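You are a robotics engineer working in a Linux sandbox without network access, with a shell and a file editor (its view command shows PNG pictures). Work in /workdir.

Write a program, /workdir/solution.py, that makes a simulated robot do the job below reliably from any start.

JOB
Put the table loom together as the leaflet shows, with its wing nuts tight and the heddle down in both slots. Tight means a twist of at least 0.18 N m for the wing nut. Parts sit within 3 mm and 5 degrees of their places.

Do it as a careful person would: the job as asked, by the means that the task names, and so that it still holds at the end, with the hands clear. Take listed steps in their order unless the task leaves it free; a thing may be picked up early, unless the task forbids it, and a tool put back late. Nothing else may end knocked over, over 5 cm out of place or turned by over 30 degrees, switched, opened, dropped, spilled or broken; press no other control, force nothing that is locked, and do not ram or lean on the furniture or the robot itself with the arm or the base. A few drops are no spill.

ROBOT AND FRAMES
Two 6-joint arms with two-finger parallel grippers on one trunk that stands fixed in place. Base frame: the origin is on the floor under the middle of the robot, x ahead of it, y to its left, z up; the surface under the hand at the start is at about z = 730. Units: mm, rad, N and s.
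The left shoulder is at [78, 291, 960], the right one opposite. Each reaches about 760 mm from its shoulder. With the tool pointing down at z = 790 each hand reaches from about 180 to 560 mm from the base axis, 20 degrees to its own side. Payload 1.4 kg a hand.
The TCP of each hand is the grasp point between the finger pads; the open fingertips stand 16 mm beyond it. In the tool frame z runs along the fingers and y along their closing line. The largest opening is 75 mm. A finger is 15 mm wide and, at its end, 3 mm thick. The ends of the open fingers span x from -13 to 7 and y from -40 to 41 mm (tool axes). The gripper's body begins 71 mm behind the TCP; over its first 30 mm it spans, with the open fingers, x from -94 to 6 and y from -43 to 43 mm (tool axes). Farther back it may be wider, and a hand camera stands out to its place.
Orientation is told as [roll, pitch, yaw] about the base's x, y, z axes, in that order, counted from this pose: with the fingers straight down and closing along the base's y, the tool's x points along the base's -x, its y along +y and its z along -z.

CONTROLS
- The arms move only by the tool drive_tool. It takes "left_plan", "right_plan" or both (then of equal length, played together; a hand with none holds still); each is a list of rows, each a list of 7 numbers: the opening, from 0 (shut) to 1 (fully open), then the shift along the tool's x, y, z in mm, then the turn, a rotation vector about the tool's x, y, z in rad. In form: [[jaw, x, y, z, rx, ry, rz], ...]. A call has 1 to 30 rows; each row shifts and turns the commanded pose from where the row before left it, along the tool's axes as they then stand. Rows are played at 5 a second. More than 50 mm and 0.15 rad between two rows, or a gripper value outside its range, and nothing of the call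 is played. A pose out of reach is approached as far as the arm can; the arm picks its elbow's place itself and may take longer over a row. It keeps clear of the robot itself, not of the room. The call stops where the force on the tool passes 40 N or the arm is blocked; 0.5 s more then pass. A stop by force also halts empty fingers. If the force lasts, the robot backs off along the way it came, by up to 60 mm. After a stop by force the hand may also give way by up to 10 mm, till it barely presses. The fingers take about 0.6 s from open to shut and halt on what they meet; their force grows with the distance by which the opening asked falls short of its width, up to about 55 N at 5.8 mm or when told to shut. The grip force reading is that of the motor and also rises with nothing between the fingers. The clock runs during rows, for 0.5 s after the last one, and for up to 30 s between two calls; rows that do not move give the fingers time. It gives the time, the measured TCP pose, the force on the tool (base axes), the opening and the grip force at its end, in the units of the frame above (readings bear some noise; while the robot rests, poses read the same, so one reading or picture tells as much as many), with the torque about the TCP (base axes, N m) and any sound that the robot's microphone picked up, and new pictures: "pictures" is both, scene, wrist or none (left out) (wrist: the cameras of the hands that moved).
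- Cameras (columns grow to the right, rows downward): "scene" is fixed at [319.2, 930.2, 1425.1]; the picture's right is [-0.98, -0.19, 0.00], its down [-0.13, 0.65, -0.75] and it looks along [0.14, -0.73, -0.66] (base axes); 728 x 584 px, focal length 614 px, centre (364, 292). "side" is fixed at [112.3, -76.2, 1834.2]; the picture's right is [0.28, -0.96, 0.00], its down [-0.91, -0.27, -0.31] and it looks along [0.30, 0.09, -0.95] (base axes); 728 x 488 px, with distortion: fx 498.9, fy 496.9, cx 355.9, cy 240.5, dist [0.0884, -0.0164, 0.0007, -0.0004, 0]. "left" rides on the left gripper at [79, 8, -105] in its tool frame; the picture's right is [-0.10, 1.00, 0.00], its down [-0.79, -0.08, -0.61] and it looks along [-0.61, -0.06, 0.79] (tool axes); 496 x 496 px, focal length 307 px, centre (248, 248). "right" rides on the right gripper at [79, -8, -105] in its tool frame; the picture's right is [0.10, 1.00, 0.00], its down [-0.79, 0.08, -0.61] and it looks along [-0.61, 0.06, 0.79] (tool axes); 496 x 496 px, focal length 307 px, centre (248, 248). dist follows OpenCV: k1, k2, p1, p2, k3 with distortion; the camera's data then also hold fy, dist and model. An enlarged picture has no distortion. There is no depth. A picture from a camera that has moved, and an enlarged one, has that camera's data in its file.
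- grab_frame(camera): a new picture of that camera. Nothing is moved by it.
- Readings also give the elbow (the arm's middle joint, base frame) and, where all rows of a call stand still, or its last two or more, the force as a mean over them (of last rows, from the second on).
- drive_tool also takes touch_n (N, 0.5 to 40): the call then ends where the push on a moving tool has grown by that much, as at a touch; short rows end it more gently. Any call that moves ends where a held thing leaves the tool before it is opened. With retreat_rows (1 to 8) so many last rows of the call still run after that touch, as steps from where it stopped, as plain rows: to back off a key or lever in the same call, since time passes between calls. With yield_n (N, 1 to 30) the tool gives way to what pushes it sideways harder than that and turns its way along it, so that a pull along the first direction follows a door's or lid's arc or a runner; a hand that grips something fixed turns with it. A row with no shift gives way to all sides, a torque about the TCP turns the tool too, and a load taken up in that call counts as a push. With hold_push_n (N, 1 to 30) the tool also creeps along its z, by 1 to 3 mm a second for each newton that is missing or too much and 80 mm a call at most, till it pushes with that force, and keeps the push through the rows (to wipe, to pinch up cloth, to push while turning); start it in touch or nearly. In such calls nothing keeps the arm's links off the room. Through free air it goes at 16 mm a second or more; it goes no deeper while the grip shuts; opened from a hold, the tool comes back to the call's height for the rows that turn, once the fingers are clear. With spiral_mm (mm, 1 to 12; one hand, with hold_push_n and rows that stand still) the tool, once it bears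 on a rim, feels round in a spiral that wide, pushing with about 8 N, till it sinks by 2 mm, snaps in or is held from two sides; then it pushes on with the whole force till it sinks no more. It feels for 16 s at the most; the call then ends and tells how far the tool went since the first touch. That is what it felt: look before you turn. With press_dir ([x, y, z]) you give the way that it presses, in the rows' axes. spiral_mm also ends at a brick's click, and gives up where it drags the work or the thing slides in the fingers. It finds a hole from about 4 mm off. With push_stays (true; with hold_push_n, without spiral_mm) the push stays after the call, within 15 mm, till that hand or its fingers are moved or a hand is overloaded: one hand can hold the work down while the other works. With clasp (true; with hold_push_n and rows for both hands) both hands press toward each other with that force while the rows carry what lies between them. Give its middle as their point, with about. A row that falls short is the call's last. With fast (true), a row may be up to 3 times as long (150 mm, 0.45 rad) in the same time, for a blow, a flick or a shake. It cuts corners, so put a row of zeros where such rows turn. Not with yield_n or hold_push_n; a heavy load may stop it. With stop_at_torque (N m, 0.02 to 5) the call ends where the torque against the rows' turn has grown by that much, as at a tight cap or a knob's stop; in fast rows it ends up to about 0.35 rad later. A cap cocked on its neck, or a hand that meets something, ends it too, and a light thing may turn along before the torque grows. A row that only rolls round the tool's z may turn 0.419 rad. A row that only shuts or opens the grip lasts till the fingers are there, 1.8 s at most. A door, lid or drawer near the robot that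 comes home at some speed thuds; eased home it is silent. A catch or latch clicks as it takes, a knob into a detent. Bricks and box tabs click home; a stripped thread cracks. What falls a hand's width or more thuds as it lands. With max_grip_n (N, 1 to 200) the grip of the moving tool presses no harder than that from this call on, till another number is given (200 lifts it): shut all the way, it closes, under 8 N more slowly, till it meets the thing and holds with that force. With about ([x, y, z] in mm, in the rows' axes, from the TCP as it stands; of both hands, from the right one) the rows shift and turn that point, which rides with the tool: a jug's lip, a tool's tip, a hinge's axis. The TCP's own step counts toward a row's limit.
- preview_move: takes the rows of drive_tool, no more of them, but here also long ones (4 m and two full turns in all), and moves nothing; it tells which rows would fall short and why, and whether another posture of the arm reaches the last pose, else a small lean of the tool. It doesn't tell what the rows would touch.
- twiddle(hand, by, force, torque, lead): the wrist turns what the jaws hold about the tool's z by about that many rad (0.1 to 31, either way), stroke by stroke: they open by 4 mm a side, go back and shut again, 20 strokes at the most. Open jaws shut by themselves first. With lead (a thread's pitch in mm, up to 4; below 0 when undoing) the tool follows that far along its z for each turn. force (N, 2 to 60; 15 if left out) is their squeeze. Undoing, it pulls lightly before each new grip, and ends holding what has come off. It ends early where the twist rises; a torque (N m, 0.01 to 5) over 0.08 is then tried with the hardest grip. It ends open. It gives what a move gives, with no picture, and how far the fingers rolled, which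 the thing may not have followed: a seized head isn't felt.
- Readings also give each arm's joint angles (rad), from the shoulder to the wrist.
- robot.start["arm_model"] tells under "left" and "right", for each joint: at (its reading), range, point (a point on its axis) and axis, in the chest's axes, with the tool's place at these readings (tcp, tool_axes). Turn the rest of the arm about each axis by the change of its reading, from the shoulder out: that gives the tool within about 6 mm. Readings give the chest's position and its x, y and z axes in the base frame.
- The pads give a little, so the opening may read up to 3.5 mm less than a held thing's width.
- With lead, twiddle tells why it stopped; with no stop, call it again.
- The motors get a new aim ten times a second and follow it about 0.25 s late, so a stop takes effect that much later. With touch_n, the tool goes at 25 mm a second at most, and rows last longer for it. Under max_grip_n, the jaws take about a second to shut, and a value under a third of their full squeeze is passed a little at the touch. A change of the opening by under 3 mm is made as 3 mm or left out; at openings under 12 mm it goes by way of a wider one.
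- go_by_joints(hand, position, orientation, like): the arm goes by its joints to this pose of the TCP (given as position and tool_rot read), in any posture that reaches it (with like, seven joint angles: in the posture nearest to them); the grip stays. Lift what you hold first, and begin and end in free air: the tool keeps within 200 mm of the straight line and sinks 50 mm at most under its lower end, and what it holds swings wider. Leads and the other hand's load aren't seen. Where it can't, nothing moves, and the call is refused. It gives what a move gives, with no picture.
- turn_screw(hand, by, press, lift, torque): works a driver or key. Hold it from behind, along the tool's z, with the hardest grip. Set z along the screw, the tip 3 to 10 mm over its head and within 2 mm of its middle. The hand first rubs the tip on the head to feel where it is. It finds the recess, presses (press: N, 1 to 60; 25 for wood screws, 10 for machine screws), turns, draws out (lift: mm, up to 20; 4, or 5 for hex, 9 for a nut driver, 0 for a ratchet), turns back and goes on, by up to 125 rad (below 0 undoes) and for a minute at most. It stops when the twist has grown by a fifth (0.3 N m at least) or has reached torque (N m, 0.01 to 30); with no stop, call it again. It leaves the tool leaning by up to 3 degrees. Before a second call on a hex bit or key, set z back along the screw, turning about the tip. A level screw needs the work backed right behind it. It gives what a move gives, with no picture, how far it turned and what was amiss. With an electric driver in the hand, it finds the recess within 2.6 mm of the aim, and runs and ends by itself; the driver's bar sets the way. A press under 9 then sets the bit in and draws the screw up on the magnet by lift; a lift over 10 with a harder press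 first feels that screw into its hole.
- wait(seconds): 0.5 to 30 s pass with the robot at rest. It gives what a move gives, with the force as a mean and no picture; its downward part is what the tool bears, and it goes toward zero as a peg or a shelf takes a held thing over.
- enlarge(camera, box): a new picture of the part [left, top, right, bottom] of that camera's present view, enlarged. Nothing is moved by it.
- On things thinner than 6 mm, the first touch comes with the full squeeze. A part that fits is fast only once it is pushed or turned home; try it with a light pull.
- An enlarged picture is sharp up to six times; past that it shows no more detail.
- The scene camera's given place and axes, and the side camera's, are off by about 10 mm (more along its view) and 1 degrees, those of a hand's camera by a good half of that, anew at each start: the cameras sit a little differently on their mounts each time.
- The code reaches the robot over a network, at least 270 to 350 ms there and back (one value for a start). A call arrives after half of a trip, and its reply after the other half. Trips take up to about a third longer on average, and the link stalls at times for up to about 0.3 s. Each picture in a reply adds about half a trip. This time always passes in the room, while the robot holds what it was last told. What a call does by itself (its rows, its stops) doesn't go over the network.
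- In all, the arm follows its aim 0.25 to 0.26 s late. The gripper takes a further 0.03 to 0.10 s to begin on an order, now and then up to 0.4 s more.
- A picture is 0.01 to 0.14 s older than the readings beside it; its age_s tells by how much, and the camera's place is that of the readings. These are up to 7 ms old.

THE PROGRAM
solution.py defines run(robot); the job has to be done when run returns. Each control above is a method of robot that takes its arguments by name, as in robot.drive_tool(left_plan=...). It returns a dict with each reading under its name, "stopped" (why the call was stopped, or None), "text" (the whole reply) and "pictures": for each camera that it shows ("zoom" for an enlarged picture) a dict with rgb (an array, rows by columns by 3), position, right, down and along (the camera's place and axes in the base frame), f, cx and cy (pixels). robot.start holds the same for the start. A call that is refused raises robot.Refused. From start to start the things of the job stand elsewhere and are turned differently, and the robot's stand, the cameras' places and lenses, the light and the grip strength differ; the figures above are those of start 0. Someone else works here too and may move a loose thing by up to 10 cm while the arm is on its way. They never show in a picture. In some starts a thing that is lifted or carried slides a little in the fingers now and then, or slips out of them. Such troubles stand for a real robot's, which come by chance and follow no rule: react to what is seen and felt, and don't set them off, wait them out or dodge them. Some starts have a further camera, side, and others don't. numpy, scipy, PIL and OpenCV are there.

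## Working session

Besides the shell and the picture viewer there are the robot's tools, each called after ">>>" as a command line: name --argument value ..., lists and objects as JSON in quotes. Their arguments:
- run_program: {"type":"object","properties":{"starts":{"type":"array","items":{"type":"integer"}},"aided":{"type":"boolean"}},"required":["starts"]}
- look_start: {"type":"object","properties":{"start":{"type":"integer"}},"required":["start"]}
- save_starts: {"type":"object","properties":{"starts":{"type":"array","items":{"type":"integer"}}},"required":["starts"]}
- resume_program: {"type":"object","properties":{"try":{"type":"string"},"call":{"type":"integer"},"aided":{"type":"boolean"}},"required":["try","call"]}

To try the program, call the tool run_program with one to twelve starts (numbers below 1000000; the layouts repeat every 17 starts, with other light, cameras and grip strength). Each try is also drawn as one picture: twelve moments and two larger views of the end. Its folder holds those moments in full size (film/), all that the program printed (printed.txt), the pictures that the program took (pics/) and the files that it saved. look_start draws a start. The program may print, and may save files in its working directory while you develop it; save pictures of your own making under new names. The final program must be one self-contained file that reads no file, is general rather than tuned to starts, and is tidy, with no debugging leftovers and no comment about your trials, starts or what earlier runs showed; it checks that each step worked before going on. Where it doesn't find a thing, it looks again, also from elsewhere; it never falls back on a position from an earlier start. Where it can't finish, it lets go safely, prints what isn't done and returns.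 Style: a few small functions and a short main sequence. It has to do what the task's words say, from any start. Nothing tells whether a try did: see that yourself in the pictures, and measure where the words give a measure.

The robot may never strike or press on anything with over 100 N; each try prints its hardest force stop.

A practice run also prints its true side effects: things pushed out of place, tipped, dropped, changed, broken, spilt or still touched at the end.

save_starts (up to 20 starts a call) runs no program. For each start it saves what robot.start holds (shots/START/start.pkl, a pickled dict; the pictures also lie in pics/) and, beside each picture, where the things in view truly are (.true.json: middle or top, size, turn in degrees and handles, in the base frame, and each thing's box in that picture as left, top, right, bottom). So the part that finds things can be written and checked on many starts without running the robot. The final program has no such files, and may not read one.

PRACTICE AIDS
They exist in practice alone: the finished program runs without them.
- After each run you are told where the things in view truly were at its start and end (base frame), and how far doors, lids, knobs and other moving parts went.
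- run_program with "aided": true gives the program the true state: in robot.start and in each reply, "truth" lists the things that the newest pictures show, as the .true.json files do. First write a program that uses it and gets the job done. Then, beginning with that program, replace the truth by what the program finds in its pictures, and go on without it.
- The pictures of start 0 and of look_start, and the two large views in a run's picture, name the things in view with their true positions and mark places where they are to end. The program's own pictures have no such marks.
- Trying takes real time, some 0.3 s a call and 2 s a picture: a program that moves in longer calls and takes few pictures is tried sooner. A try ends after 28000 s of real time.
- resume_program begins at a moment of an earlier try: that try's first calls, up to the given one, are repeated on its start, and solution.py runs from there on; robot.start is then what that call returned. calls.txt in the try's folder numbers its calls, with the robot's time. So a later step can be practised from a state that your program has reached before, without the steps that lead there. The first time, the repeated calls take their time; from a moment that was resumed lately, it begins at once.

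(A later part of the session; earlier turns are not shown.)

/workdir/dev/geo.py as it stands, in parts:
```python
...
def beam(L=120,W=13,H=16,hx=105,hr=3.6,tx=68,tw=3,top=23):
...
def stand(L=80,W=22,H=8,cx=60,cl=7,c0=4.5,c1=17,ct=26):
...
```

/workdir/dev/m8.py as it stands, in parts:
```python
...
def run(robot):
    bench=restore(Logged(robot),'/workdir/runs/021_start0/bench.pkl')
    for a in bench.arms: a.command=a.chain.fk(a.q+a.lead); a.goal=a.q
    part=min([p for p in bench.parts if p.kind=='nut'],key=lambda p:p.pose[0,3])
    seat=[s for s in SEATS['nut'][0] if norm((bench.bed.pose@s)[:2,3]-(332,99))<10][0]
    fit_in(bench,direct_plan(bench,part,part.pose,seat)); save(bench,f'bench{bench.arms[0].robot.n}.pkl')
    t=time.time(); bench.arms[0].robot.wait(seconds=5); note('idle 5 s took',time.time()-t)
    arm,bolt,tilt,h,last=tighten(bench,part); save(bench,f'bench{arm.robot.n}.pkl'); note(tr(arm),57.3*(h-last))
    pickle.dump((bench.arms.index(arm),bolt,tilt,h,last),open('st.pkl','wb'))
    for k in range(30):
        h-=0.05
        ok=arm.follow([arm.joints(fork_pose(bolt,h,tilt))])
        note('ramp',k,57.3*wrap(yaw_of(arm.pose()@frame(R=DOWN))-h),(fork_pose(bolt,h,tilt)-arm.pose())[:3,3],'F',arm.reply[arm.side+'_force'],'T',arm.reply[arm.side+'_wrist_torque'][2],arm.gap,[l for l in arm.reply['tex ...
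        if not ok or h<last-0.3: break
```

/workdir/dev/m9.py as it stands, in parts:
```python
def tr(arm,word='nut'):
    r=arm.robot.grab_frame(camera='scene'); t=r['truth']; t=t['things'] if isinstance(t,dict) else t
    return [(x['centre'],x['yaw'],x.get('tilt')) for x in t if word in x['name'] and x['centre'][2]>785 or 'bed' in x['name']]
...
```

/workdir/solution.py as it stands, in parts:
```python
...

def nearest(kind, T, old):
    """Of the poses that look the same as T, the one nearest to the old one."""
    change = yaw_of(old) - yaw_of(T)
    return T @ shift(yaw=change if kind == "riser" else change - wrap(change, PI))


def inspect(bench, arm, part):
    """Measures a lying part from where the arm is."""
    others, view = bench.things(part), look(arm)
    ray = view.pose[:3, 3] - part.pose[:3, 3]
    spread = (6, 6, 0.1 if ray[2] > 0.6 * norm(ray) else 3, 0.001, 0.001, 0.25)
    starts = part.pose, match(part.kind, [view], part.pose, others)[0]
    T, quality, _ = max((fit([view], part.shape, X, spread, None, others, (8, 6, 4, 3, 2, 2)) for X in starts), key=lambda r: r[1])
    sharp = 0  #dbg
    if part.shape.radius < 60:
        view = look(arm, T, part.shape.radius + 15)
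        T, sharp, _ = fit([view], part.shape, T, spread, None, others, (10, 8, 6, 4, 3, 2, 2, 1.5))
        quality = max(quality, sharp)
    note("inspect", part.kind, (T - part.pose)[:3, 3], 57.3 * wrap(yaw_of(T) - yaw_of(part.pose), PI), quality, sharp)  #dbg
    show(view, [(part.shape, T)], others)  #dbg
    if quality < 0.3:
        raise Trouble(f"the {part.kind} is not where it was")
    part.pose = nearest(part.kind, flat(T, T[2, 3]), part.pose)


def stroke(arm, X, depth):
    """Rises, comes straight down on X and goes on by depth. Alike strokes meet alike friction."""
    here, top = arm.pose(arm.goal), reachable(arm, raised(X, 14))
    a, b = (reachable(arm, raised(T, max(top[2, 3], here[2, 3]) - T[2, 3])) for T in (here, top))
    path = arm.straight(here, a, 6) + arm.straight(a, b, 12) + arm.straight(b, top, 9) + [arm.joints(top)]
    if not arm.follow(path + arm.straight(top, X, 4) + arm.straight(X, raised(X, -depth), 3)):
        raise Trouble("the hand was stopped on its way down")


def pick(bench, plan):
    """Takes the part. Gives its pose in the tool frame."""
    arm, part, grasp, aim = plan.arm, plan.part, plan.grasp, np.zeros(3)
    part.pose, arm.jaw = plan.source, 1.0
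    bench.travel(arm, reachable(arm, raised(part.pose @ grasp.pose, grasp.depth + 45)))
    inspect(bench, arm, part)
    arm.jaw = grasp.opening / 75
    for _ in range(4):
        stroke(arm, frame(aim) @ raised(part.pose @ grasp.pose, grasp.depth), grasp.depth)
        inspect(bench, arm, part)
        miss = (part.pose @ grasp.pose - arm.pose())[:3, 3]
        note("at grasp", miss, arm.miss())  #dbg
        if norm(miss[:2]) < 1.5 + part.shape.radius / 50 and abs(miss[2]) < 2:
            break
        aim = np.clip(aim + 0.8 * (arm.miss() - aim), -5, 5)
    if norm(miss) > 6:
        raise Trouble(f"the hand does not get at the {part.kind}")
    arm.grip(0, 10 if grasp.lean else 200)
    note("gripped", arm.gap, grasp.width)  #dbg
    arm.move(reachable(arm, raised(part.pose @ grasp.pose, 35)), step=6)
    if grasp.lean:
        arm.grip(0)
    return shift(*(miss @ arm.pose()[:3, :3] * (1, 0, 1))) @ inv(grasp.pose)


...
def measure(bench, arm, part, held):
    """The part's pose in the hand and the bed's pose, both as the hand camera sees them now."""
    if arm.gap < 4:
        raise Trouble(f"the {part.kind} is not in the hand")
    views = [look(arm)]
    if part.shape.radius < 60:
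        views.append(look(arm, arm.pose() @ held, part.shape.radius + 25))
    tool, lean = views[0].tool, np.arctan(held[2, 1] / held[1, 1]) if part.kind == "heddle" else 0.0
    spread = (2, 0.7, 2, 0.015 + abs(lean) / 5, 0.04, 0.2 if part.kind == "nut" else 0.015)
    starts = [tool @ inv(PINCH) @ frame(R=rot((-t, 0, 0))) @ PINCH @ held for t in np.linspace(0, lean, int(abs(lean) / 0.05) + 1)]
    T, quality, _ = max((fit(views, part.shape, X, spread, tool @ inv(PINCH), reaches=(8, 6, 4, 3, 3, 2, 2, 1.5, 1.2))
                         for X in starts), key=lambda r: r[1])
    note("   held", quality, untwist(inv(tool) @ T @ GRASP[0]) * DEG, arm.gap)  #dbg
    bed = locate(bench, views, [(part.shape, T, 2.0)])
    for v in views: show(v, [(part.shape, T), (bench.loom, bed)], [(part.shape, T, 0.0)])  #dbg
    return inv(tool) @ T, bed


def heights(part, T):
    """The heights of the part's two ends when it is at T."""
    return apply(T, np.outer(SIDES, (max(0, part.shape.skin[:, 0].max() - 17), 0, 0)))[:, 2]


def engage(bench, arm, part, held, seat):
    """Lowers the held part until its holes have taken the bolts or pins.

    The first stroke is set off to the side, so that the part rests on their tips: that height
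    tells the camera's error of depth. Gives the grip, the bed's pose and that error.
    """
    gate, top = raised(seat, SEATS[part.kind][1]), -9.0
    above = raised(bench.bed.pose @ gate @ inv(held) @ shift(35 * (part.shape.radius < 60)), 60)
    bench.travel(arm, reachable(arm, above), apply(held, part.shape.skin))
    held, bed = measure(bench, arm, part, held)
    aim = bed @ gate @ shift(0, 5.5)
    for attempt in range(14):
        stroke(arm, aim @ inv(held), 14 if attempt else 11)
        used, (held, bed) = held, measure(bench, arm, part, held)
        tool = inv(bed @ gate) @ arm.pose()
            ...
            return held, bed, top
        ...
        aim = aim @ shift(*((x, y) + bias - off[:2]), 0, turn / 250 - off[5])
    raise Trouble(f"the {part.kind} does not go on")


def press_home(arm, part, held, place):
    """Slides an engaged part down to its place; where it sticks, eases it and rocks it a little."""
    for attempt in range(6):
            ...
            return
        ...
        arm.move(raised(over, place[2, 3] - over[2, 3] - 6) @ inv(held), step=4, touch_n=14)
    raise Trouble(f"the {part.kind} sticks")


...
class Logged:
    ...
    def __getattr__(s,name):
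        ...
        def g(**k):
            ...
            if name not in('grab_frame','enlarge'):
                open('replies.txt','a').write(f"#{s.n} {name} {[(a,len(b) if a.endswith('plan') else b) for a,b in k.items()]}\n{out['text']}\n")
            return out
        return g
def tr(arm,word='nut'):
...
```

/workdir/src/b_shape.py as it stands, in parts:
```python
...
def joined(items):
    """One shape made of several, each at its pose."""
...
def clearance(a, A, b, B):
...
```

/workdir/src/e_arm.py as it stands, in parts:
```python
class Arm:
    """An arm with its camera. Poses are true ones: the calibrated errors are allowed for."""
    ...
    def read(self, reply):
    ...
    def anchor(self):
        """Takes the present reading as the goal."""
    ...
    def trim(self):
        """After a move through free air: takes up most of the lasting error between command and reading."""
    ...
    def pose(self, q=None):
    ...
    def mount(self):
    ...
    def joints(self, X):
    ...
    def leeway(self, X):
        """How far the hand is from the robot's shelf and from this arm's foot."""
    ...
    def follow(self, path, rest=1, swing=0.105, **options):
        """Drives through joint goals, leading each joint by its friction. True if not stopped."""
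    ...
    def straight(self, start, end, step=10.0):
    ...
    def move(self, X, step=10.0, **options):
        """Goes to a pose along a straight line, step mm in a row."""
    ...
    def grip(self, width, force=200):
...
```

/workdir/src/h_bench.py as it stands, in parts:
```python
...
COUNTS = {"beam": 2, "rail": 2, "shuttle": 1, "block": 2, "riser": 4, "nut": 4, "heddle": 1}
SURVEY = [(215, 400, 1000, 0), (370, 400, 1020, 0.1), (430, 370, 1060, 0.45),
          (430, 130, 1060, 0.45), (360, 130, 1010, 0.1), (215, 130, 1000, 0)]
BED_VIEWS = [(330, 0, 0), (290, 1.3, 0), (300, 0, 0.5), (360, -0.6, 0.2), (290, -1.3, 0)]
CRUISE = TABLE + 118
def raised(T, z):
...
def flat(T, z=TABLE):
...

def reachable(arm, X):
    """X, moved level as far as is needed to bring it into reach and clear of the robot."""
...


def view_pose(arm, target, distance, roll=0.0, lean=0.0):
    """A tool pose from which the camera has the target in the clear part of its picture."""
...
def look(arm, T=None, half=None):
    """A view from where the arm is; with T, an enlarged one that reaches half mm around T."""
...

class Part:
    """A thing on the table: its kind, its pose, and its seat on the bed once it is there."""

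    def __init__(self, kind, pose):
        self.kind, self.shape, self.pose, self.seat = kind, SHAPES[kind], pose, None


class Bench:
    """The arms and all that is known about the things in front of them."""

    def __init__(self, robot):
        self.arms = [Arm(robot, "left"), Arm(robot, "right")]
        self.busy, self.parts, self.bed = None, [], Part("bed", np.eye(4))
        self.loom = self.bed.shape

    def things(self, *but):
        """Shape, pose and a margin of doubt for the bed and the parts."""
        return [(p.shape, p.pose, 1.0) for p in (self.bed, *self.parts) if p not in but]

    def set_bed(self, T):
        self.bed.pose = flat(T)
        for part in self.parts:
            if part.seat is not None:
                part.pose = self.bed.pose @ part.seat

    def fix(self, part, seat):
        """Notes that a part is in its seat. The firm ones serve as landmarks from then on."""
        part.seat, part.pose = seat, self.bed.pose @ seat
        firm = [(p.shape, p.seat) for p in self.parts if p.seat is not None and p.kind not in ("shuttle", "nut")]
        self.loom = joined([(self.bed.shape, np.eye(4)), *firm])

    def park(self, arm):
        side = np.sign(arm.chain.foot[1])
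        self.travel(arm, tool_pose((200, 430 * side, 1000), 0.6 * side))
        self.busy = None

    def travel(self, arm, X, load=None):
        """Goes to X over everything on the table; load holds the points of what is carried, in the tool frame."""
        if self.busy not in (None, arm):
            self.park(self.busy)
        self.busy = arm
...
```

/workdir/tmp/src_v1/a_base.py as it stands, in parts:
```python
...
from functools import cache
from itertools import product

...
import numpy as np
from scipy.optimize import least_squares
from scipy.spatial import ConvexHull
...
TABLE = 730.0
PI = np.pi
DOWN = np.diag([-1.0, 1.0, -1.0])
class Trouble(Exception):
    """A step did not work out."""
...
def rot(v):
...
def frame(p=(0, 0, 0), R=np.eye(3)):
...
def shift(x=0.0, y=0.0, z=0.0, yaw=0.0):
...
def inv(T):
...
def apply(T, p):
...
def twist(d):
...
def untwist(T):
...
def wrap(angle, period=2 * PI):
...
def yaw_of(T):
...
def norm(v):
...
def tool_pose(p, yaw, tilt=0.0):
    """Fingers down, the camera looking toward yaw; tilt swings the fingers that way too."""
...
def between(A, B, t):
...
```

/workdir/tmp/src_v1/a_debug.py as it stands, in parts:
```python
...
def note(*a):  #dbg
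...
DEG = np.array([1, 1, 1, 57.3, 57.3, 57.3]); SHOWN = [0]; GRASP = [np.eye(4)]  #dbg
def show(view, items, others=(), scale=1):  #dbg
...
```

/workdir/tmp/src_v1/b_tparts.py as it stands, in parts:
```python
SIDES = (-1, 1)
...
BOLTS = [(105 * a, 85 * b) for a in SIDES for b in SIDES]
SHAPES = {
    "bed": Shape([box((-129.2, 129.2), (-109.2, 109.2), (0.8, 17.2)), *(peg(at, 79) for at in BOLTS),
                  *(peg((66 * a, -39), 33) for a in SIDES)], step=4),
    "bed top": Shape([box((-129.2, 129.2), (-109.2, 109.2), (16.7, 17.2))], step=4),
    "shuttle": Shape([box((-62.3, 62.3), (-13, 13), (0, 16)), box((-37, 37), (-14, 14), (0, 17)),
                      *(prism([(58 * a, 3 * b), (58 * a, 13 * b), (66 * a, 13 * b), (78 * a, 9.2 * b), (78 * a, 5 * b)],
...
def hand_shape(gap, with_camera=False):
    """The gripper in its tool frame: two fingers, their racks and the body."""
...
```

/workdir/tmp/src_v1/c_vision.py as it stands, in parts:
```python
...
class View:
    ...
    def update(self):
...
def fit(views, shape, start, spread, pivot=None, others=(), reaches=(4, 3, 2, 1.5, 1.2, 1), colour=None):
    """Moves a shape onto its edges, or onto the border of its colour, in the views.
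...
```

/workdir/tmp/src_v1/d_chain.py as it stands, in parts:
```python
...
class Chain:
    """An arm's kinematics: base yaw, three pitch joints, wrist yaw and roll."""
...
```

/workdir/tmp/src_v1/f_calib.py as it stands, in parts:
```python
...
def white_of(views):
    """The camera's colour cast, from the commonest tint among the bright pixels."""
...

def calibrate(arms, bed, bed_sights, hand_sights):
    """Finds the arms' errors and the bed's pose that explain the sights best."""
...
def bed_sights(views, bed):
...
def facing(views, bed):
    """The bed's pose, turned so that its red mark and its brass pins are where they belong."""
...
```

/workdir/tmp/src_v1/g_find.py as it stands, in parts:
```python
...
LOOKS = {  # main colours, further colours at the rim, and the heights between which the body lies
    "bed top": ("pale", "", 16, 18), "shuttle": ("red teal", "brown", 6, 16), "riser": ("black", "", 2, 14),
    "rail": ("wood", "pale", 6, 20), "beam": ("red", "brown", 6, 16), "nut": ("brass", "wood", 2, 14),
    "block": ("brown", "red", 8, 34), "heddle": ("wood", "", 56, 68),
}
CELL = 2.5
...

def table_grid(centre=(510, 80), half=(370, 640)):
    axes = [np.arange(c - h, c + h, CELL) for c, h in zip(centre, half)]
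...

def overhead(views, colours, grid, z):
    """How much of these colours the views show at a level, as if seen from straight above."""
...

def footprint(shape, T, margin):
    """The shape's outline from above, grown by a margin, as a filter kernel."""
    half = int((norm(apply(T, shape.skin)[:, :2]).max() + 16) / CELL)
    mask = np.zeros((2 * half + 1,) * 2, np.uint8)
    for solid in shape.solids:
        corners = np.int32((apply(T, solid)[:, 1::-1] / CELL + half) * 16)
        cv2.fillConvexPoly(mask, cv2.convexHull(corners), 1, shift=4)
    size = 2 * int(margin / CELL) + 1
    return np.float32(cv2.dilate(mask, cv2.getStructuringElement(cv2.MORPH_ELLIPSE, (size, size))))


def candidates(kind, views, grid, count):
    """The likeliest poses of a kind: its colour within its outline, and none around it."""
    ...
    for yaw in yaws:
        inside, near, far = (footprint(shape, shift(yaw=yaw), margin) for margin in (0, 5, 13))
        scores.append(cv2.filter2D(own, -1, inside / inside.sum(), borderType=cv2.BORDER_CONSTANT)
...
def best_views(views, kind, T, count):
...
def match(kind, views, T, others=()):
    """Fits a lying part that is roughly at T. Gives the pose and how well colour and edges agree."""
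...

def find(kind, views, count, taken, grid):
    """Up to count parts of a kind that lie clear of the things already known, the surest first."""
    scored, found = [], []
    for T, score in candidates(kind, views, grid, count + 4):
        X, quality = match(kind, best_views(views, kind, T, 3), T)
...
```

```bash
cd /workdir && cp -r src tmp/src_v2 && python - <<'E'
def sub(p,a,b):
    s=open(p).read(); assert a in s,(p,a); open(p,'w').write(s.replace(a,b))
sub('src/a_base.py','from itertools import product','from itertools import islice, product')
sub('src/a_base.py','from scipy.optimize import least_squares','from scipy.optimize import least_squares, linear_sum_assignment')
sub('src/g_find.py','''def footprint(shape, T, margin):
    """The shape's outline from above, grown by a margin, as a filter kernel."""
    half = int((norm(apply(T, shape.skin)[:, :2]).max() + 16) / CELL)
    mask = np.zeros((2 * half + 1,) * 2, np.uint8)
    for solid in shape.solids:
        corners = np.int32((apply(T, solid)[:, 1::-1] / CELL + half) * 16)
        cv2.fillConvexPoly(mask, cv2.convexHull(corners), 1, shift=4)
    size = 2 * int(margin / CELL) + 1
    return np.float32(cv2.dilate(mask, cv2.getStructuringElement(cv2.MORPH_ELLIPSE, (size, size))))
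''','''def silhouette(things, grid, margin):
    """The cells of a grid that the things cover from above, grown by a margin."""
    mask = np.zeros(grid.shape[:2], np.uint8)
    for shape, T, *_ in things:
        for solid in shape.solids:
            corners = np.int32((apply(T, solid) - grid[0, 0])[:, 1::-1] / CELL * 16)
            cv2.fillConvexPoly(mask, cv2.convexHull(corners), 1, shift=4)
    size = 2 * int(margin / CELL) + 1
    return np.float32(cv2.dilate(mask, cv2.getStructuringElement(cv2.MORPH_ELLIPSE, (size, size))))


def footprint(shape, yaw, margin):
    """A shape's silhouette as a filter kernel."""
    half = CELL * int((norm(shape.skin[:, :2]).max() + 20) / CELL)
    return silhouette([(shape, shift(yaw=yaw))], table_grid((1e-3, 1e-3), (half + 1e-3, half + 1e-3)), margin)
''')
sub('src/g_find.py','footprint(shape, shift(yaw=yaw), margin)','footprint(shape, yaw, margin)')
sub('src/g_find.py','"bed top": ("pale", "", 16, 18)','"bed top": ("pale wood red brown", "", 16, 18)')
sub('src/g_find.py','''def find(kind, views, count, taken, grid):''','''def find(kind, views, count, taken):''')
sub('src/g_find.py','''in candidates(kind, views, grid, count + 4):''','''in candidates(kind, views, GRID, count + 4):''')
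sub('src/g_find.py','''def overhead(views''','''GRID = table_grid((510, 80), (370, 640))


def overhead(views''')
sub('src/g_find.py','def table_grid(centre=(510, 80), half=(370, 640)):','def table_grid(centre, half):')
s=open('src/h_bench.py').read()
i=s.index('class Part:')
s=s[:i]+'''class Part:
    """A thing on the table: its kind, its pose, and its seat on the bed once it is there."""

    def __init__(self, kind, pose):
        self.kind, self.shape, self.pose = kind, SHAPES[kind], pose
        self.seat, self.tight, self.moves = None, False, 0


class Bench:
    """The arms and all that is known about the things in front of them."""

    def __init__(self, robot):
        self.arms = [Arm(robot, "left"), Arm(robot, "right")]
        self.parts, self.bed = [], Part("bed", np.eye(4))
        self.loom, self.bare = self.bed.shape, None
        self.busy, self.carried = None, None  # the arm over the table; the plan and grip of what it holds

    def loose(self, *kinds):
        return [p for p in self.parts if p.seat is None and p.kind in (kinds or COUNTS)]

    def seated(self, *kinds):
        return [p for p in self.parts if p.seat is not None and p.kind in (kinds or COUNTS)]

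    def things(self, *but):
        """Shape, pose and a margin of doubt for the bed, the parts and the heddle's stand."""
        stands = [(SHAPES["stand"], flat(p.pose), 1.0) for p in self.loose("heddle") if p not in but]
        return stands + [(p.shape, p.pose, 1.0) for p in (self.bed, *self.parts) if p not in but]

    def set_bed(self, T):
        self.bed.pose = flat(T)
        for part in self.seated():
            part.pose = self.bed.pose @ part.seat

    def fix(self, part, seat):
        """Notes that a part is in its seat. The firm ones serve as landmarks from then on."""
        part.seat, part.pose = seat, self.bed.pose @ seat
        firm = [(p.shape, p.seat) for p in self.seated("riser", "rail", "beam", "block")]
        self.loom = joined([(self.bed.shape, np.eye(4)), *firm])

    def park(self, arm):
        side = np.sign(arm.chain.foot[1])
        self.travel(arm, tool_pose((200, 430 * side, 1000), 0.6 * side))
        self.busy = None

    def travel(self, arm, X):
        """Goes to X over everything on the table."""
        if self.busy not in (None, arm):
            self.park(self.busy)
        self.busy = arm
        load = [apply(self.carried[1], self.carried[0].part.shape.skin)] if self.carried else []
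        points = np.vstack([*hand_shape(75, True).solids, *load])

        def high(T):
            return reachable(arm, raised(T, max(0, CRUISE - apply(T, points)[:, 2].min())))

        start = arm.pose(arm.goal)
        a, b = arm.joints(high(start)), arm.joints(high(X))
        across = [arm.joints(high(arm.pose(q))) for q in np.linspace(a, b, int(np.abs(b - a).max() / 0.085) + 2)]
        path = arm.straight(start, high(start), 25) + across[1:] + arm.straight(high(X), X, 25)
        if not arm.follow(path):
            raise Trouble("the arm was stopped on its way")
        arm.trim()

    def views(self, arm, poses):
        found = []
        for X in poses:
            if X is not None:
                self.travel(arm, reachable(arm, X))
                found.append(look(arm))
        return found

    def survey(self, arm, attempt):
        """Views of an arm's half of the table; each attempt takes them from somewhat elsewhere."""
        side, away = np.sign(arm.chain.foot[1]), 40 * np.sin(attempt * np.array([2.0, 1.2]))
        arm.jaw = 1.0
        return self.views(arm, [tool_pose((x + away[0], y * side + 50 + away[1], z), 0, tilt) for x, y, z, tilt in SURVEY])

    def circle_bed(self, arm, ways):
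        return self.views(arm, [view_pose(arm, self.bed.pose[:3, 3] + (0, 0, 18), *way) for way in ways])

    def spot_bed(self, views):
        """Finds the bed by its colours, turned as nearly as before as its outline allows."""
        T = candidates("bed top", views, GRID, 1)[0][0]
        T = fit(views, SHAPES["bed top"], T, (20, 20, 1, 0.004, 0.004, 0.2), None, (), (30, 24, 20), LOOKS["bed top"][0])[0]
        self.set_bed(nearest("bed", T, self.bed.pose))

    def calibrate(self, views):
        """Calibrates the arms and their cameras on the bare bed, and so finds its exact pose."""
        hands = []
        for arm in self.arms:
            own = [v for v in views if v.arm is arm]
            arm.white = white_of(own)
            hands += [s for _, s in sorted(map(hand_sight, own), key=lambda r: -r[0])[:2]]
        self.spot_bed(views)
        views = views + [view for arm in self.arms[::-1] for view in self.circle_bed(arm, BED_VIEWS)]
        for _ in range(2):
            sights = bed_sights(views, self.bed.pose)
            if len(sights) < 6:
                raise Trouble("the bed is not found")
            bed = adjust(self.arms, self.bed.pose, sights, hands)
            for view in views:
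                view.update()
            self.set_bed(facing(views, bed))
        note("bed", self.bed.pose[:2, 3], 57.3 * yaw_of(self.bed.pose), len(sights))  #dbg

    def locate(self, views, hiding=()):
        """The bed's pose as these views show it, with their small errors of height and tilt."""
        others = [*((p.shape, p.pose, 1.5) for p in self.seated("shuttle", "nut", "heddle")), *hiding]
        pivot, spread, fits = frame(views[0].tool[:3, 3]), (3, 3, 0.5, 0.002, 0.002, 0.01), []
        for reaches in (8, 6, 4, 3, 2), (18, 14, 10, 8, 6, 4, 3, 2):
            T = flat(fit(views, self.loom, self.bed.pose, spread, pivot, others, reaches)[0])
            fits.append(fit(views, self.loom, T, spread, pivot, others))
        T, quality, _ = max(fits, key=lambda r: r[1])
        note("   bed", quality, untwist(inv(self.bed.pose) @ T) * DEG)  #dbg
        if quality < 0.2:
            raise Trouble("the bed is not where it was")
        self.set_bed(T)
        return T

    def explore(self, attempt):
        """Looks the table over for the bed, the loose parts and bare places."""
        for arm in self.arms:
            self.park(arm)
        views = [view for arm in self.arms for view in self.survey(arm, attempt)]
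        if self.bare is None:
            self.calibrate(views)
        else:
            self.spot_bed(views)
            self.locate(best_views(views, "bed", self.bed.pose, 2))
        self.parts = self.seated()
        for kind, count in COUNTS.items():
            self.parts += [Part(kind, T) for T in find(kind, views, count - len(self.seated(kind)), self.things())]
        table = cv2.GaussianBlur(overhead(views, "table", GRID, TABLE), (0, 0), 1) > 0.4
        self.bare = np.maximum(table, silhouette(self.things(), GRID, 18))
        cv2.imwrite(f"bare{attempt}.png", self.bare * 255 - 100 * silhouette(self.things(), GRID, 0))  #dbg


'''
s=s.replace('''def reachable(arm, X):''','''def nearest(kind, T, old):
    """Of the poses that look the same as T, the one nearest to the old one."""
    change = yaw_of(old) - yaw_of(T)
    return T @ shift(yaw=change if kind == "riser" else change - wrap(change, PI))


def reachable(arm, X):''')
open('src/h_bench.py','w').write(s)
sub('src/f_calib.py','def calibrate(arms,','def adjust(arms,')
sub('src/g_find.py','''    scored, found = [], []
    for T, score in candidates(kind, views, GRID, count + 4):''','''    scored, found = [], []
    for T, score in candidates(kind, views, GRID, count + 4) if count else []:''')
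E
cat > src/i_plan.py <<'E'
# ---------------------------------------------------------------- choosing grasps

SEATS = {  # the leaflet's steps: places on the bed, and the height above them at which a part engages
    "shuttle": ([shift(0, -39, 18)], 15),
    "riser": ([shift(*at, 18) for at in BOLTS], 61),
    "rail": ([shift(105 * a, 0, 32, PI / 2) for a in SIDES], 47),
    "beam": ([shift(0, 85 * a, 52) for a in SIDES], 27),
    "nut": ([shift(*at, 74) for at in BOLTS], 5),
    "block": ([shift(105 * a, 0, 52, PI / 2) for a in SIDES], 12),
    "heddle": ([shift(0, 0, 25)], 14),
}
GRIPS = {  # height of the pinch, and its offsets toward the camera, the best first
    "shuttle": (7, (20, 0, -20)), "riser": (6, (0,)), "rail": (8, (25, 40, 10, -15)), "beam": (7, (36, 50, 15, -20, -50)),
    "nut": (5.5, (0,)), "block": (18, (0,)), "heddle": (60, (48, 20, -10)),
}
TILTS = (0, 0.15, 0.3, 0.45, 0.6, -0.2, -0.4)
STEEP = (0.45, 0.6, 0.75, 0.88)
LEANS = (0.15, -0.15, 0.3, -0.3, 0.45, -0.45, 0.6, -0.6)
PINCH = shift(1, 0, -10)


def turns(count):
    return [shift(yaw=2 * PI * i / count) for i in range(count)]


class Grasp:
    """Where the tool is in a part's frame, how wide and deep it takes the part, and how awkward that is."""

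    def __init__(self, kind, offset, cost, tilt=0.0, yaw=0.0, lean=0.0):
        skin = SHAPES[kind].skin[SHAPES[kind].skin[:, 2] > GRIPS[kind][0] - 4.5]
        G = frame((-offset, 0, GRIPS[kind][0]), rot((lean, 0, 0))) @ tool_pose((0, 0, 0), yaw, tilt) @ PINCH
        self.width = np.ptp(apply(inv(G), skin)[:, 1])
        self.opening = min(75, self.width + 20)
        lowest = min(apply(G, tip)[:, 2].min() for tip in hand_shape(round(self.opening)).solids[:2])
        self.pose, self.depth = raised(G, max(0, 1.2 - lowest)), skin[:, 2].max() - max(1.2, lowest)
        self.cost = cost + 1.5 * abs(tilt) + 2.5 * abs(lean) + abs(np.sin(2 * yaw)) + 0.2 * abs(yaw)
        self.settled = Grasp(kind, offset, cost) if lean else self  # leaning pads may turn the part flat against them


@cache
def grasps(kind, rough):
    """Rough grasps only serve to move a part about on the table."""
    tilts = TILTS + STEEP[2:] * rough
    ways = [{"tilt": tilt} for tilt in tilts]
    if kind == "block":
        ways += [{"tilt": tilt, "yaw": PI / 2} for tilt in tilts]
    if kind in ("nut", "block") and rough:
        ways += [{"tilt": tilt, "yaw": yaw * PI / 8} for tilt in STEEP for yaw in (1, -1, 2, -2, 3, -3)]
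    if kind == "heddle" or kind in ("shuttle", "rail", "beam") and rough:
        ways += [{"lean": lean} for lean in LEANS]
    return [Grasp(kind, offset, 0.15 * rank, **way) for rank, offset in enumerate(GRIPS[kind][1]) for way in ways]


def ease(arm, X, rise):
    """The arm's slack at X and that far above it; ample slack counts no more than enough."""
    return min(arm.slack(X), arm.slack(raised(X, rise)), (arm.leeway(X) - 4) / 100, 0.3)


def room(X, gap, things):
    """The least distance between the hand at X and the table or a thing."""
    hand = hand_shape(round(gap), True)
    return min(apply(X, hand.skin)[:, 2].min() - TABLE + 3, *(clearance(hand, X, *t[:2]) for t in things))


class Plan:
    """An arm, a grasp, and the poses in which a part is taken up and put down."""

    def __init__(self, arm, part, grasp, source, target, cost):
        self.arm, self.part, self.grasp, self.source, self.target, self.cost = arm, part, grasp, source, target, cost

    def to(self, target, cost):
        return Plan(self.arm, self.part, self.grasp, self.source, target, self.cost + cost)

    def ease(self, pose, rise):
        return min(ease(self.arm, pose @ grasp.pose, rise) for grasp in {self.grasp, self.grasp.settled})

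    def has_room(self, bench, pose):
        things = [*bench.things(self.part), (self.part.shape, pose)]
        return room(pose @ self.grasp.pose, self.grasp.opening, things) > 2.5


def takes(bench, part, pose, rough=False):
    """The ways in which an arm reaches the part at that pose, without a target yet; the best first."""
    found = []
    for arm, grasp, turn in product(bench.arms, grasps(part.kind, rough), turns(16 if part.kind == "riser" else 2)):
        slack = ease(arm, pose @ turn @ grasp.pose, 10)
        if slack > 0.02:
            found.append(Plan(arm, part, grasp, pose @ turn, None, grasp.cost - 2 * slack))
    return sorted(found, key=lambda p: p.cost)


def direct_plan(bench, part, pose, seat):
    """The best way to bring a part from that pose to a seat in one go, or None."""
    targets = [bench.bed.pose @ seat @ turn for turn in turns(16 if part.kind in ("riser", "nut") else 2)]
    found, known = [], {}
    for take in takes(bench, part, pose):
        arm, grasp = key = take.arm, take.grasp
        if key not in known:
            known[key] = [take.ease(T, SEATS[part.kind][1] + 14) for T in targets]
        found += [take.to(T, 0.05 * abs(arm.joints(T @ grasp.pose)[5]) - 3 * slack)
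                  for T, slack in zip(targets, known[key]) if slack > 0.05]
    fits = (p for p in sorted(found, key=lambda p: p.cost) if p.has_room(bench, p.source) and p.has_room(bench, p.target))
    return next(fits, None)


def free_spots(bench, part, avoid=()):
    """Poses in which the part would lie on bare table, clear of everything else."""
    taken, spots = np.maximum(1 - bench.bare, silhouette([*bench.things(part), *avoid], GRID, 8)), []
    for yaw in np.arange(8) * PI / 8:
        blocked = cv2.filter2D(taken, -1, footprint(part.shape, yaw, 18))[::8, ::8]
        spots += [shift(x, y, TABLE, yaw + half) for x, y, _ in GRID[::8, ::8][blocked < 2] for half in (0, PI)]
    return spots


def distance(arm, T):
    return norm((T[:3, 3] - arm.chain.foot)[:2])


def drop_spots(bench, take, spots, user):
    """The spots at which a taken part can be put down, those handiest for the next user first."""
    spots = sorted(spots, key=lambda T: abs(distance(user, T) - 370) + 0.5 * abs(distance(take.arm, T) - 400))
    return (T for T in spots if distance(take.arm, T) < 700 and take.ease(T, 25) > 0.12 and take.has_room(bench, T))


def relay_plan(bench, part, seat, avoid=()):
    """The best way to move a part to a free spot from which its seat is easier to reach, or None."""
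    user = min(bench.arms, key=lambda arm: distance(arm, bench.bed.pose @ seat))
    spots, found = free_spots(bench, part, avoid), []
    for take in islice((t for t in takes(bench, part, part.pose, True) if t.has_room(bench, t.source)), 4):
        for T in islice(drop_spots(bench, take, spots, user), 0, 30, 3):
            onward = direct_plan(bench, part, T, seat)
            found.append(take.to(T, (onward.cost if onward else distance(user, T) / 100) - take.ease(T, 25)))
    return min(found, key=lambda p: p.cost, default=None)


E
cat > src/j_work.py <<'E'
# ---------------------------------------------------------------- picking and placing

def inspect(bench, arm, part):
    """Measures a lying part from where the arm is."""
    others, view = bench.things(part), look(arm)
    ray = view.pose[:3, 3] - part.pose[:3, 3]
    spread = (6, 6, 0.1 if ray[2] > 0.6 * norm(ray) else 3, 0.001, 0.001, 0.25)
    starts = part.pose, match(part.kind, [view], part.pose, others)[0]
    T, quality, _ = max((fit([view], part.shape, X, spread, None, others, (8, 6, 4, 3, 2, 2)) for X in starts), key=lambda r: r[1])
    sharp = 0  #dbg
    if part.shape.radius < 60:
        view = look(arm, T, part.shape.radius + 15)
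        T, sharp, _ = fit([view], part.shape, T, spread, None, others, (10, 8, 6, 4, 3, 2, 2, 1.5))
        quality = max(quality, sharp)
    note("inspect", part.kind, (T - part.pose)[:3, 3], 57.3 * wrap(yaw_of(T) - yaw_of(part.pose), PI), quality, sharp)  #dbg
    show(view, [(part.shape, T)], others)  #dbg
    if quality < 0.3:
        raise Trouble(f"the {part.kind} is not where it was")
    part.pose = nearest(part.kind, flat(T, T[2, 3]), part.pose)


def stroke(arm, X, depth):
    """Rises, comes straight down on X and goes on by depth. Alike strokes meet alike friction."""
    here, top = arm.pose(arm.goal), reachable(arm, raised(X, 14))
    a, b = (reachable(arm, raised(T, max(top[2, 3], here[2, 3]) - T[2, 3])) for T in (here, top))
    path = arm.straight(here, a, 6) + arm.straight(a, b, 12) + arm.straight(b, top, 9) + [arm.joints(top)]
    if not arm.follow(path + arm.straight(top, X, 4) + arm.straight(X, raised(X, -depth), 3)):
        raise Trouble("the hand was stopped on its way down")


def pick(bench, plan):
    """Takes the part. Gives its pose in the tool frame."""
    arm, part, grasp, aim = plan.arm, plan.part, plan.grasp, np.zeros(3)
    GRASP[0] = plan.grasp.settled.pose; note("PLAN", part.kind, arm.side, part.pose[:2, 3].round(), plan.target[:3, 3].round(), plan.grasp.cost, plan.cost, "call", arm.robot.n, "t", time.time() % 10000)  #dbg
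    part.pose, part.moves, arm.jaw = plan.source, part.moves + 1, 1.0
    if part.moves > 5:
        raise Trouble(f"the {part.kind} gets no nearer to its place")
    bench.travel(arm, reachable(arm, raised(part.pose @ grasp.pose, grasp.depth + 45)))
    inspect(bench, arm, part)
    arm.jaw = grasp.opening / 75
    for _ in range(4):
        stroke(arm, frame(aim) @ raised(part.pose @ grasp.pose, grasp.depth), grasp.depth)
        inspect(bench, arm, part)
        miss = (part.pose @ grasp.pose - arm.pose())[:3, 3]
        note("at grasp", miss, arm.miss())  #dbg
        if norm(miss[:2]) < 1.5 + part.shape.radius / 50 and abs(miss[2]) < 2:
            break
        aim = np.clip(aim + 0.8 * (arm.miss() - aim), -5, 5)
    if norm(miss) > 6:
        raise Trouble(f"the hand does not get at the {part.kind}")
    offset = shift(*(miss @ arm.pose()[:3, :3] * (1, 0, 1)))
    arm.grip(0, 200 if grasp.settled is grasp else 10)
    note("gripped", arm.gap, grasp.width)  #dbg
    bench.carried = plan, offset @ inv(grasp.pose)
    arm.move(reachable(arm, raised(part.pose @ grasp.pose, 35)), step=6)
    arm.grip(0)
    note("lifted", arm.gap)  #dbg
    if arm.gap < grasp.settled.width + 0.3:
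        bench.carried = plan, offset @ inv(grasp.settled.pose)


def see_held(bench):
    """Measures the carried part in the hand. Gives the views and its pose in the tool frame."""
    (plan, held), arm = bench.carried, bench.busy
    part = plan.part
    if arm.gap < 3:
        raise Trouble(f"the {part.kind} is not in the hand")
    views = [look(arm)]
    if part.shape.radius < 60:
        views.append(look(arm, arm.pose() @ held, part.shape.radius + 25))
    tool, spread = views[0].tool, (2, 0.7, 2, 0.015, 0.04, 0.2 if part.kind == "nut" else 0.015)
    T = tool @ held
    for reaches in (8, 6, 4, 3, 2), (4, 3, 2, 1.5), (3, 2, 1.5, 1.2):
        T, quality, _ = fit(views, part.shape, T, spread, tool @ inv(PINCH), reaches=reaches)
    note("   held", quality, untwist(inv(tool) @ T @ GRASP[0]) * DEG, arm.gap)  #dbg
    bench.carried = plan, inv(tool) @ T
    return views, inv(tool) @ T


def measure(bench):
    """The carried part's pose in the hand and the bed's pose, both as the hand camera sees them now."""
    views, held = see_held(bench)
    shape, T = bench.carried[0].part.shape, views[0].tool @ held
    bed = bench.locate(views, [(shape, T, 2.0)])
    for v in views: show(v, [(shape, T), (bench.loom, bed)], [(shape, T, 0.0)])  #dbg
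    return held, bed


def heights(part, T):
    """The heights of the part's two ends when it is at T."""
    return apply(T, np.outer(SIDES, (max(0, part.shape.skin[:, 0].max() - 17), 0, 0)))[:, 2]


def engage(bench, arm, part, seat):
    """Lowers the carried part until its holes have taken the bolts or pins.

    The first stroke is set off to the side, so that the part rests on their tips: that height
    tells the camera's error of depth. Gives the grip, the bed's pose and that error.
    """
    gate, top, small = raised(seat, SEATS[part.kind][1]), -9.0, part.shape.radius < 60
    bench.travel(arm, reachable(arm, raised(bench.bed.pose @ gate @ inv(bench.carried[1]) @ shift(35 * small), 60)))
    held, bed = measure(bench)
    aim = bed @ gate @ shift(0, 5.5)
    for attempt in range(14):
        stroke(arm, aim @ inv(held), 14 if attempt else 11)
        used, (held, bed) = held, measure(bench)
        tool = inv(bed @ gate) @ arm.pose()
        height, off = heights(part, tool @ held).max(), untwist(tool @ used)
        note("stroke", part.kind, attempt, off * DEG, heights(part, tool @ held), "F", arm.reply[arm.side + "_force"])  #dbg
        centred = part.kind != "heddle" or abs((tool @ held)[0, 3]) < 1.2 + attempt / 10
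        if height < top - min(5.0, 0.6 * SEATS[part.kind][1]) and centred:
            return held, bed, top
        top, ray = max(top, height), off[:3] - (tool @ arm.mount())[:3, 3]
        bias = ray[:2] / min(ray[2], -0.7 * norm(ray)) * top * small
        x, y, turn = 0.7 * max(0, attempt - 1) ** 0.5 * np.cos(attempt * np.array([2.4, 2.4, 1.0]) - (0, PI / 2, 0))
        aim = aim @ shift(*((x * centred, y) + bias - off[:2]), 0, turn / 250 - off[5])
    raise Trouble(f"the {part.kind} does not go on")


def press_home(arm, part, held, place):
    """Slides an engaged part down to its place; where it sticks, eases it and rocks it a little."""
    for attempt in range(6):
        here = inv(place) @ arm.pose() @ held
        note("home", attempt, untwist(here) * DEG, "F", arm.reply[arm.side + "_force"], arm.reply["stopped"])  #dbg
        if heights(part, here).max() < 2.5:
            return
        rock = twist(np.r_[0, 0, 0, np.cos(2.4 * attempt), np.sin(2.4 * attempt) / 2, 0] * 0.012 * attempt)
        over = place @ shift(*here[:2, 3] / 2, here[2, 3] + 4 * (attempt > 0), yaw_of(here) / 2) @ rock
        if attempt:
            arm.move(over @ inv(held), step=3)
        arm.move(raised(over, place[2, 3] - over[2, 3] - 6) @ inv(held), step=4, touch_n=14)
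    raise Trouble(f"the {part.kind} sticks")


def let_go(bench, arm, opening):
    arm.move(raised(arm.pose(), -1), step=3)
    arm.grip(opening)
    bench.carried = None
    arm.move(reachable(arm, raised(arm.pose(), 45)), step=8)


def misfit(bench, views, part, seat):
    """The pose of a part relative to its seat, as the views show it; None if it is not seen there."""
    bed, best = bench.locate(views, [(part.shape, bench.bed.pose @ seat, 2.0)]), (None, 0.25)
    for z in np.arange(0, SEATS[part.kind][1] + 5, 8):
        T, quality, _ = fit(views, part.shape, raised(bed @ seat, z), (2, 2, 2, 0.02, 0.02, 0.03), None,
                            bench.things(part), (6, 4, 3, 2, 1.5, 1.2))
        best = max(best, (inv(bed @ seat) @ T, quality - 0.1 * (z > 0)), key=lambda r: r[1])
    note("misfit", part.kind, best[1], None if best[0] is None else untwist(best[0]) * DEG)  #dbg
    show(views[0], [(part.shape, bed @ seat @ (np.eye(4) if best[0] is None else best[0]))], bench.things(part))  #dbg
    return best[0]


def fit_in(bench, plan):
    """Carries out a plan whose target is a seat, and looks whether the part sits there."""
    arm, part, seat = plan.arm, plan.part, inv(bench.bed.pose) @ plan.target
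    pick(bench, plan)
    held, bed, error = engage(bench, arm, part, seat)
    if part.kind != "nut":
        press_home(arm, part, held, raised(bed @ seat, error))
    let_go(bench, arm, plan.grasp.opening)
    if part.kind != "nut":
        arm.grip(75)
        off = misfit(bench, [look(arm)], part, seat)
    bench.fix(part, seat)


def put_down(bench, target):
    """Sets the carried part on the table."""
    arm, plan = bench.busy, bench.carried[0]
    bench.travel(arm, reachable(arm, raised(target @ inv(bench.carried[1]), 25)))
    views, held = see_held(bench)
    show(views[-1], [(plan.part.shape, arm.pose() @ held)])  #dbg
    target = target @ shift(yaw=yaw_of(inv(target) @ arm.pose() @ held))
    stroke(arm, raised(target @ inv(held), 3), 10)
    note("down", untwist(inv(target) @ arm.pose() @ held) * DEG, "F", arm.reply[arm.side + "_force"])  #dbg
    plan.part.pose = flat(arm.pose() @ held)
    let_go(bench, arm, plan.grasp.opening)
    inspect(bench, arm, plan.part)


def relay(bench, part, seat, avoid=()):
    """Moves a part to a better place on the table."""
    plan = relay_plan(bench, part, seat, avoid)
    if plan is None:
        rake(bench, part)
    else:
        pick(bench, plan)
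        put_down(bench, plan.target)


E
cat > src/k_nuts.py <<'E'
# ---------------------------------------------------------------- tightening

FORK, WIDE, HALF_TURN = 19.0, 50.0, PI + 0.15
TIGHT = 0.52  # as the wrist reads it; its friction makes up a part of that


def fork_pose(bolt, heading, tilt):
    """The tool with its fingertips on both sides of a nut's hub; bolt is where it leaves the beam."""
    return tool_pose(bolt + (0, 0, 12), heading, tilt) @ PINCH


def best_swing(arms, bolt):
    """The easiest way to swing a hand half a turn about a bolt: slack, arm, first heading, tilt."""
    ways = []
    for arm, tilt in product(arms, (0, 0.12, 0.24)):
        out = bolt - arm.chain.foot
        first = np.arctan2(out[1], out[0]) + HALF_TURN / 2
        slack = min(ease(arm, fork_pose(bolt, first - t, tilt), 0) for t in np.linspace(0, HALF_TURN, 5))
        ways.append((slack - tilt / 10, arm, first, tilt))
    return max(ways, key=lambda w: w[0])


def see_nut(bench, arm, nut):
    """Looks at a nut on its bolt. Gives the bolt's place, the nut's heading and its height above the beam."""
    views = [look(arm)]
    bed, at = bench.locate(views), shift(*nut.seat[:2, 3], 68)
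    starts = [bed @ nut.seat @ turn for turn in turns(16)[:8]]
    T, quality, _ = max((fit(views, nut.shape, X, (0.3, 0.3, 2, 0.001, 0.001, 0.3), reaches=(4, 3, 2, 1.5)) for X in starts),
                        key=lambda r: r[1])
    show(views[0], [(nut.shape, T), (bench.loom, bed)], [(nut.shape, T, 0.0)])  #dbg
    height = (inv(bed @ at) @ T)[2, 3]
    note("nut", quality, height, 57.3 * yaw_of(T))  #dbg
    if quality < 0.2:
        nut.seat = None
        raise Trouble("the nut is not on its bolt")
    nut.seat = at @ shift(z=np.clip(height, 0, 6), yaw=yaw_of(T) - yaw_of(bed))
    return (bed @ at)[:3, 3], yaw_of(T), height


def tighten(bench, nut):
    """Runs a nut down with the fingers as a fork around its wings, until the wrist feels it tight."""
    def swing(end, gap, **options):
        start = first - PI / 2 + wrap(yaw_of(arm.pose(arm.goal) @ frame(R=DOWN)) - first + PI / 2)
        path = [arm.goal] * 2 * (arm.jaw != gap / 75)
        path += [arm.joints(fork_pose(bolt, h, tilt)) for h in np.linspace(start, end, int(abs(end - start) / 0.22) + 2)]
        arm.jaw = gap / 75
        return arm.follow(path, swing=0.27, fast=True, **options)

    bolt = apply(bench.bed.pose, (*nut.seat[:2, 3], 68))
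    _, arm, first, tilt = best_swing(bench.arms, bolt)
    note("TIGHTEN", arm.side, tilt, _, "call", arm.robot.n)  #dbg
    arm.jaw, last, snug, torque = WIDE / 75, first - HALF_TURN, False, 0.0
    bench.travel(arm, reachable(arm, raised(fork_pose(bolt, first, tilt), 35)))
    stroke(arm, raised(fork_pose(see_nut(bench, arm, nut)[0], first, tilt), 17), 17)
    for _ in range(24):
        arm.trim()
        bolt, wings, height = see_nut(bench, arm, nut)
        if torque > TIGHT:
            break
        lag = wrap(wings - first, PI)
        start = first if abs(lag) < 0.7 else first - (-0.4 - lag) % PI
        if start != first:
            swing(start, WIDE)
        if snug or height < 0.5:
            for heading in np.arange(start, last - 0.1, -0.16):
                swing(heading, FORK)
                torque = arm.reply[arm.side + "_wrist_torque"][2]
                if torque > 0.15: note("  step", 57.3 * (first - heading), torque, arm.gap, arm.reply[arm.side + "_gripper_force"])  #dbg
                if torque > TIGHT:
                    break
            snug = torque > 0.2
        else:
            snug = not swing(last, FORK, stop_at_torque=0.2)
        note(" turn", 57.3 * lag, (fork_pose(bolt, yaw_of(arm.pose() @ frame(R=DOWN)), tilt) - arm.pose())[:3, 3], "T", arm.reply[arm.side + "_wrist_torque"][2], arm.gap, "t", time.time() % 10000, "call", arm.robot.n)  #dbg
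        arm.anchor()
        swing(first, WIDE)
    arm.move(reachable(arm, raised(arm.pose(), 40)), step=10)
    nut.tight = torque > TIGHT and height < 2
    if not nut.tight:
        raise Trouble("a nut does not run down tight")


E
cat > src/l_far.py <<'E'
# ---------------------------------------------------------------- what lies too far

def rake(bench, part):
    """Draws a part that no grasp reaches nearer, with the shut fingertips pressed on its top."""
    arm = min(bench.arms, key=lambda a: distance(a, part.pose))
    out = (part.pose[:3, 3] - arm.chain.foot) * (1, 1, 0) / distance(arm, part.pose)
    top = {"nut": 10}.get(part.kind, part.shape.skin[:, 2].max())
    holds = (tool_pose(back * out + (0, 0, top), np.arctan2(out[1], out[0]), tilt) @ shift(z=-13, yaw=roll)
             for back, tilt, roll in product((3, -2, -7), np.arange(0.8, 1.3, 0.05), (1.95, -1.95)))
    hold = next((H for H in holds if ease(arm, frame(part.pose[:3, 3]) @ H, 5) > 0
                 and room(frame(part.pose[:3, 3]) @ H, 0, bench.things(part)) > 2.5), None)
    part.moves += 1
    if hold is None or part.moves > 5:
        raise Trouble(f"the {part.kind} is out of reach")
    note("RAKE", part.kind, arm.side, distance(arm, part.pose), hold[:3, 2], "call", arm.robot.n)  #dbg
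    arm.jaw = 0.0
    for rise in 45, 20:
        bench.travel(arm, reachable(arm, raised(frame(part.pose[:3, 3]) @ hold, rise))) if rise > 30 else \
            stroke(arm, reachable(arm, raised(frame(part.pose[:3, 3]) @ hold, rise)), 1)
        inspect(bench, arm, part)
    X = frame(part.pose[:3, 3]) @ hold
    stroke(arm, X, 8)
    note("on top", (X - arm.pose())[:3, 3], "F", arm.reply[arm.side + "_force"]); show(look(arm), [(part.shape, part.pose)])  #dbg
    for k in range(1, 5):
        arm.move(frame(-15 * k * out) @ raised(X, -8), step=3)
        note("drawn", (X - arm.pose())[:3, 3], "F", arm.reply[arm.side + "_force"]); show(look(arm), [(part.shape, frame((arm.pose() - X)[:3, 3] * (1, 1, 0)) @ part.pose)])  #dbg
    part.pose = frame((arm.pose() - X)[:3, 3] * (1, 1, 0)) @ part.pose
    arm.move(raised(arm.pose(), 35), step=6)
    inspect(bench, arm, part)


def swing_slack(bench, bed):
    return min(best_swing(bench.arms, apply(bed, (*at, 68)))[0] for at in BOLTS)


def tow(bench, at, way):
    """Hooks a finger behind a bolt and tows the bed that way."""
    def hook(heading, tilt):
        return tool_pose(apply(bench.bed.pose, (*at, 42)), np.arctan2(way[1], way[0]) + heading, tilt) @ shift(5)

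    def worth(arm, *how):
        return min(ease(arm, frame(t * way) @ hook(*how), 0) for t in (0, 1.5)) + min(0, room(hook(*how), 12, things) - 8)

    things = bench.things(bench.bed)
    arm, *how = max(product(bench.arms, (PI / 2, -PI / 2), (0, 0.2, -0.2)), key=lambda w: worth(*w))
    note("TOW", at, way, arm.side, how, worth(arm, *how), "call", arm.robot.n)  #dbg
    arm.jaw = 40 / 75
    bench.travel(arm, reachable(arm, raised(hook(*how), 70)))
    bench.locate([look(arm)])
    stroke(arm, raised(hook(*how), 20), 20)
    arm.grip(12)
    goal, aim = frame(way) @ hook(*how), np.zeros(3)
    for _ in range(4):
        arm.move(frame(aim) @ goal, step=5)
        note("towed", (goal - arm.pose())[:3, 3], "F", arm.reply[arm.side + "_force"])  #dbg
        aim = np.clip(aim + 0.8 * (goal - arm.pose())[:3, 3], -40, 40)
    let_go(bench, arm, 40)
    bench.set_bed(frame(way / 2) @ bench.bed.pose)
    arm.jaw = 1.0
    views = bench.circle_bed(arm, [(400, 0, 0)])
    bench.set_bed(fit(views, SHAPES["bed top"], bench.bed.pose, (20, 20, 1, 0.004, 0.004, 0.2), None, (), (30, 30, 24, 18, 12, 8), "pale")[0])
    bench.locate(views)
    note("bed now", bench.bed.pose[:2, 3], 57.3 * yaw_of(bench.bed.pose)); show(views[0], [(bench.loom, bench.bed.pose)])  #dbg


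def bring_bed(bench):
    """If need be, tows the bed until a hand can swing about each of its bolts."""
    def sweep(goal):
        return [(bench.bed.shape, between(start, goal, t) @ shift(yaw=yaw)) for t, yaw in ((0.5, 0.1), (0.5, -0.1), (1, 0))]

    def in_way(goal):
        return [p for p in bench.loose() if any(clearance(*s, p.shape, p.pose) < 12 for s in sweep(goal))]

    start = bench.bed.pose
    note("swing slack", swing_slack(bench, start))  #dbg
    if bench.seated() or swing_slack(bench, start) > 0.04:
        return
    shifts = sorted(product(range(0, -130, -10), range(-100, 101, 20)), key=norm)
    goals = list(islice((T for T in (shift(*s) @ start for s in shifts) if swing_slack(bench, T) > 0.08), 12))
    if not goals:
        raise Trouble("the bed's bolts are out of reach")
    goal = min(goals, key=lambda T: norm((T - start)[:2, 3]) + sum(p.shape.radius for p in in_way(T)))
    note("bed goal", goal[:2, 3], [p.kind for p in in_way(goal)])  #dbg
    for part in in_way(goal):
        relay(bench, part, SEATS[part.kind][0][0], sweep(goal))
    for _ in range(8):
        ways = [apply(goal, (*at, 0)) - apply(bench.bed.pose, (*at, 0)) for at in BOLTS]
        at, way = max(zip(BOLTS, ways), key=lambda w: norm(w[1]) + w[1] @ bench.bed.pose[:3, :2] @ w[0] / 135)
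        tow(bench, at, way * min(1, 40 / norm(way)))
        if swing_slack(bench, bench.bed.pose) > 0.04:
            return
    raise Trouble("the bed does not come near enough")


E
cat > src/m_main.py <<'E'
# ---------------------------------------------------------------- the job

def open_seats(bench, kind):
    return [s for s in SEATS[kind][0] if all(norm((s - p.seat)[:2, 3]) > 5 for p in bench.seated(kind))]


def install(bench, kind):
    """Brings one more part of a kind to its seat, or else nearer to it."""
    parts, seats = bench.loose(kind), open_seats(bench, kind)
    if not parts:
        raise Trouble(f"a {kind} is not found")
    plans = [[direct_plan(bench, part, part.pose, seat) for seat in seats] for part in parts]
    costs = np.array([[plan.cost if plan else 5 + norm((part.pose - bench.bed.pose @ seat)[:2, 3]) / 500
                       for seat, plan in zip(seats, row)] for part, row in zip(parts, plans)])
    i, j = min(zip(*linear_sum_assignment(costs)), key=lambda ij: costs[ij])
    if plans[i][j]:
        fit_in(bench, plans[i][j])
    else:
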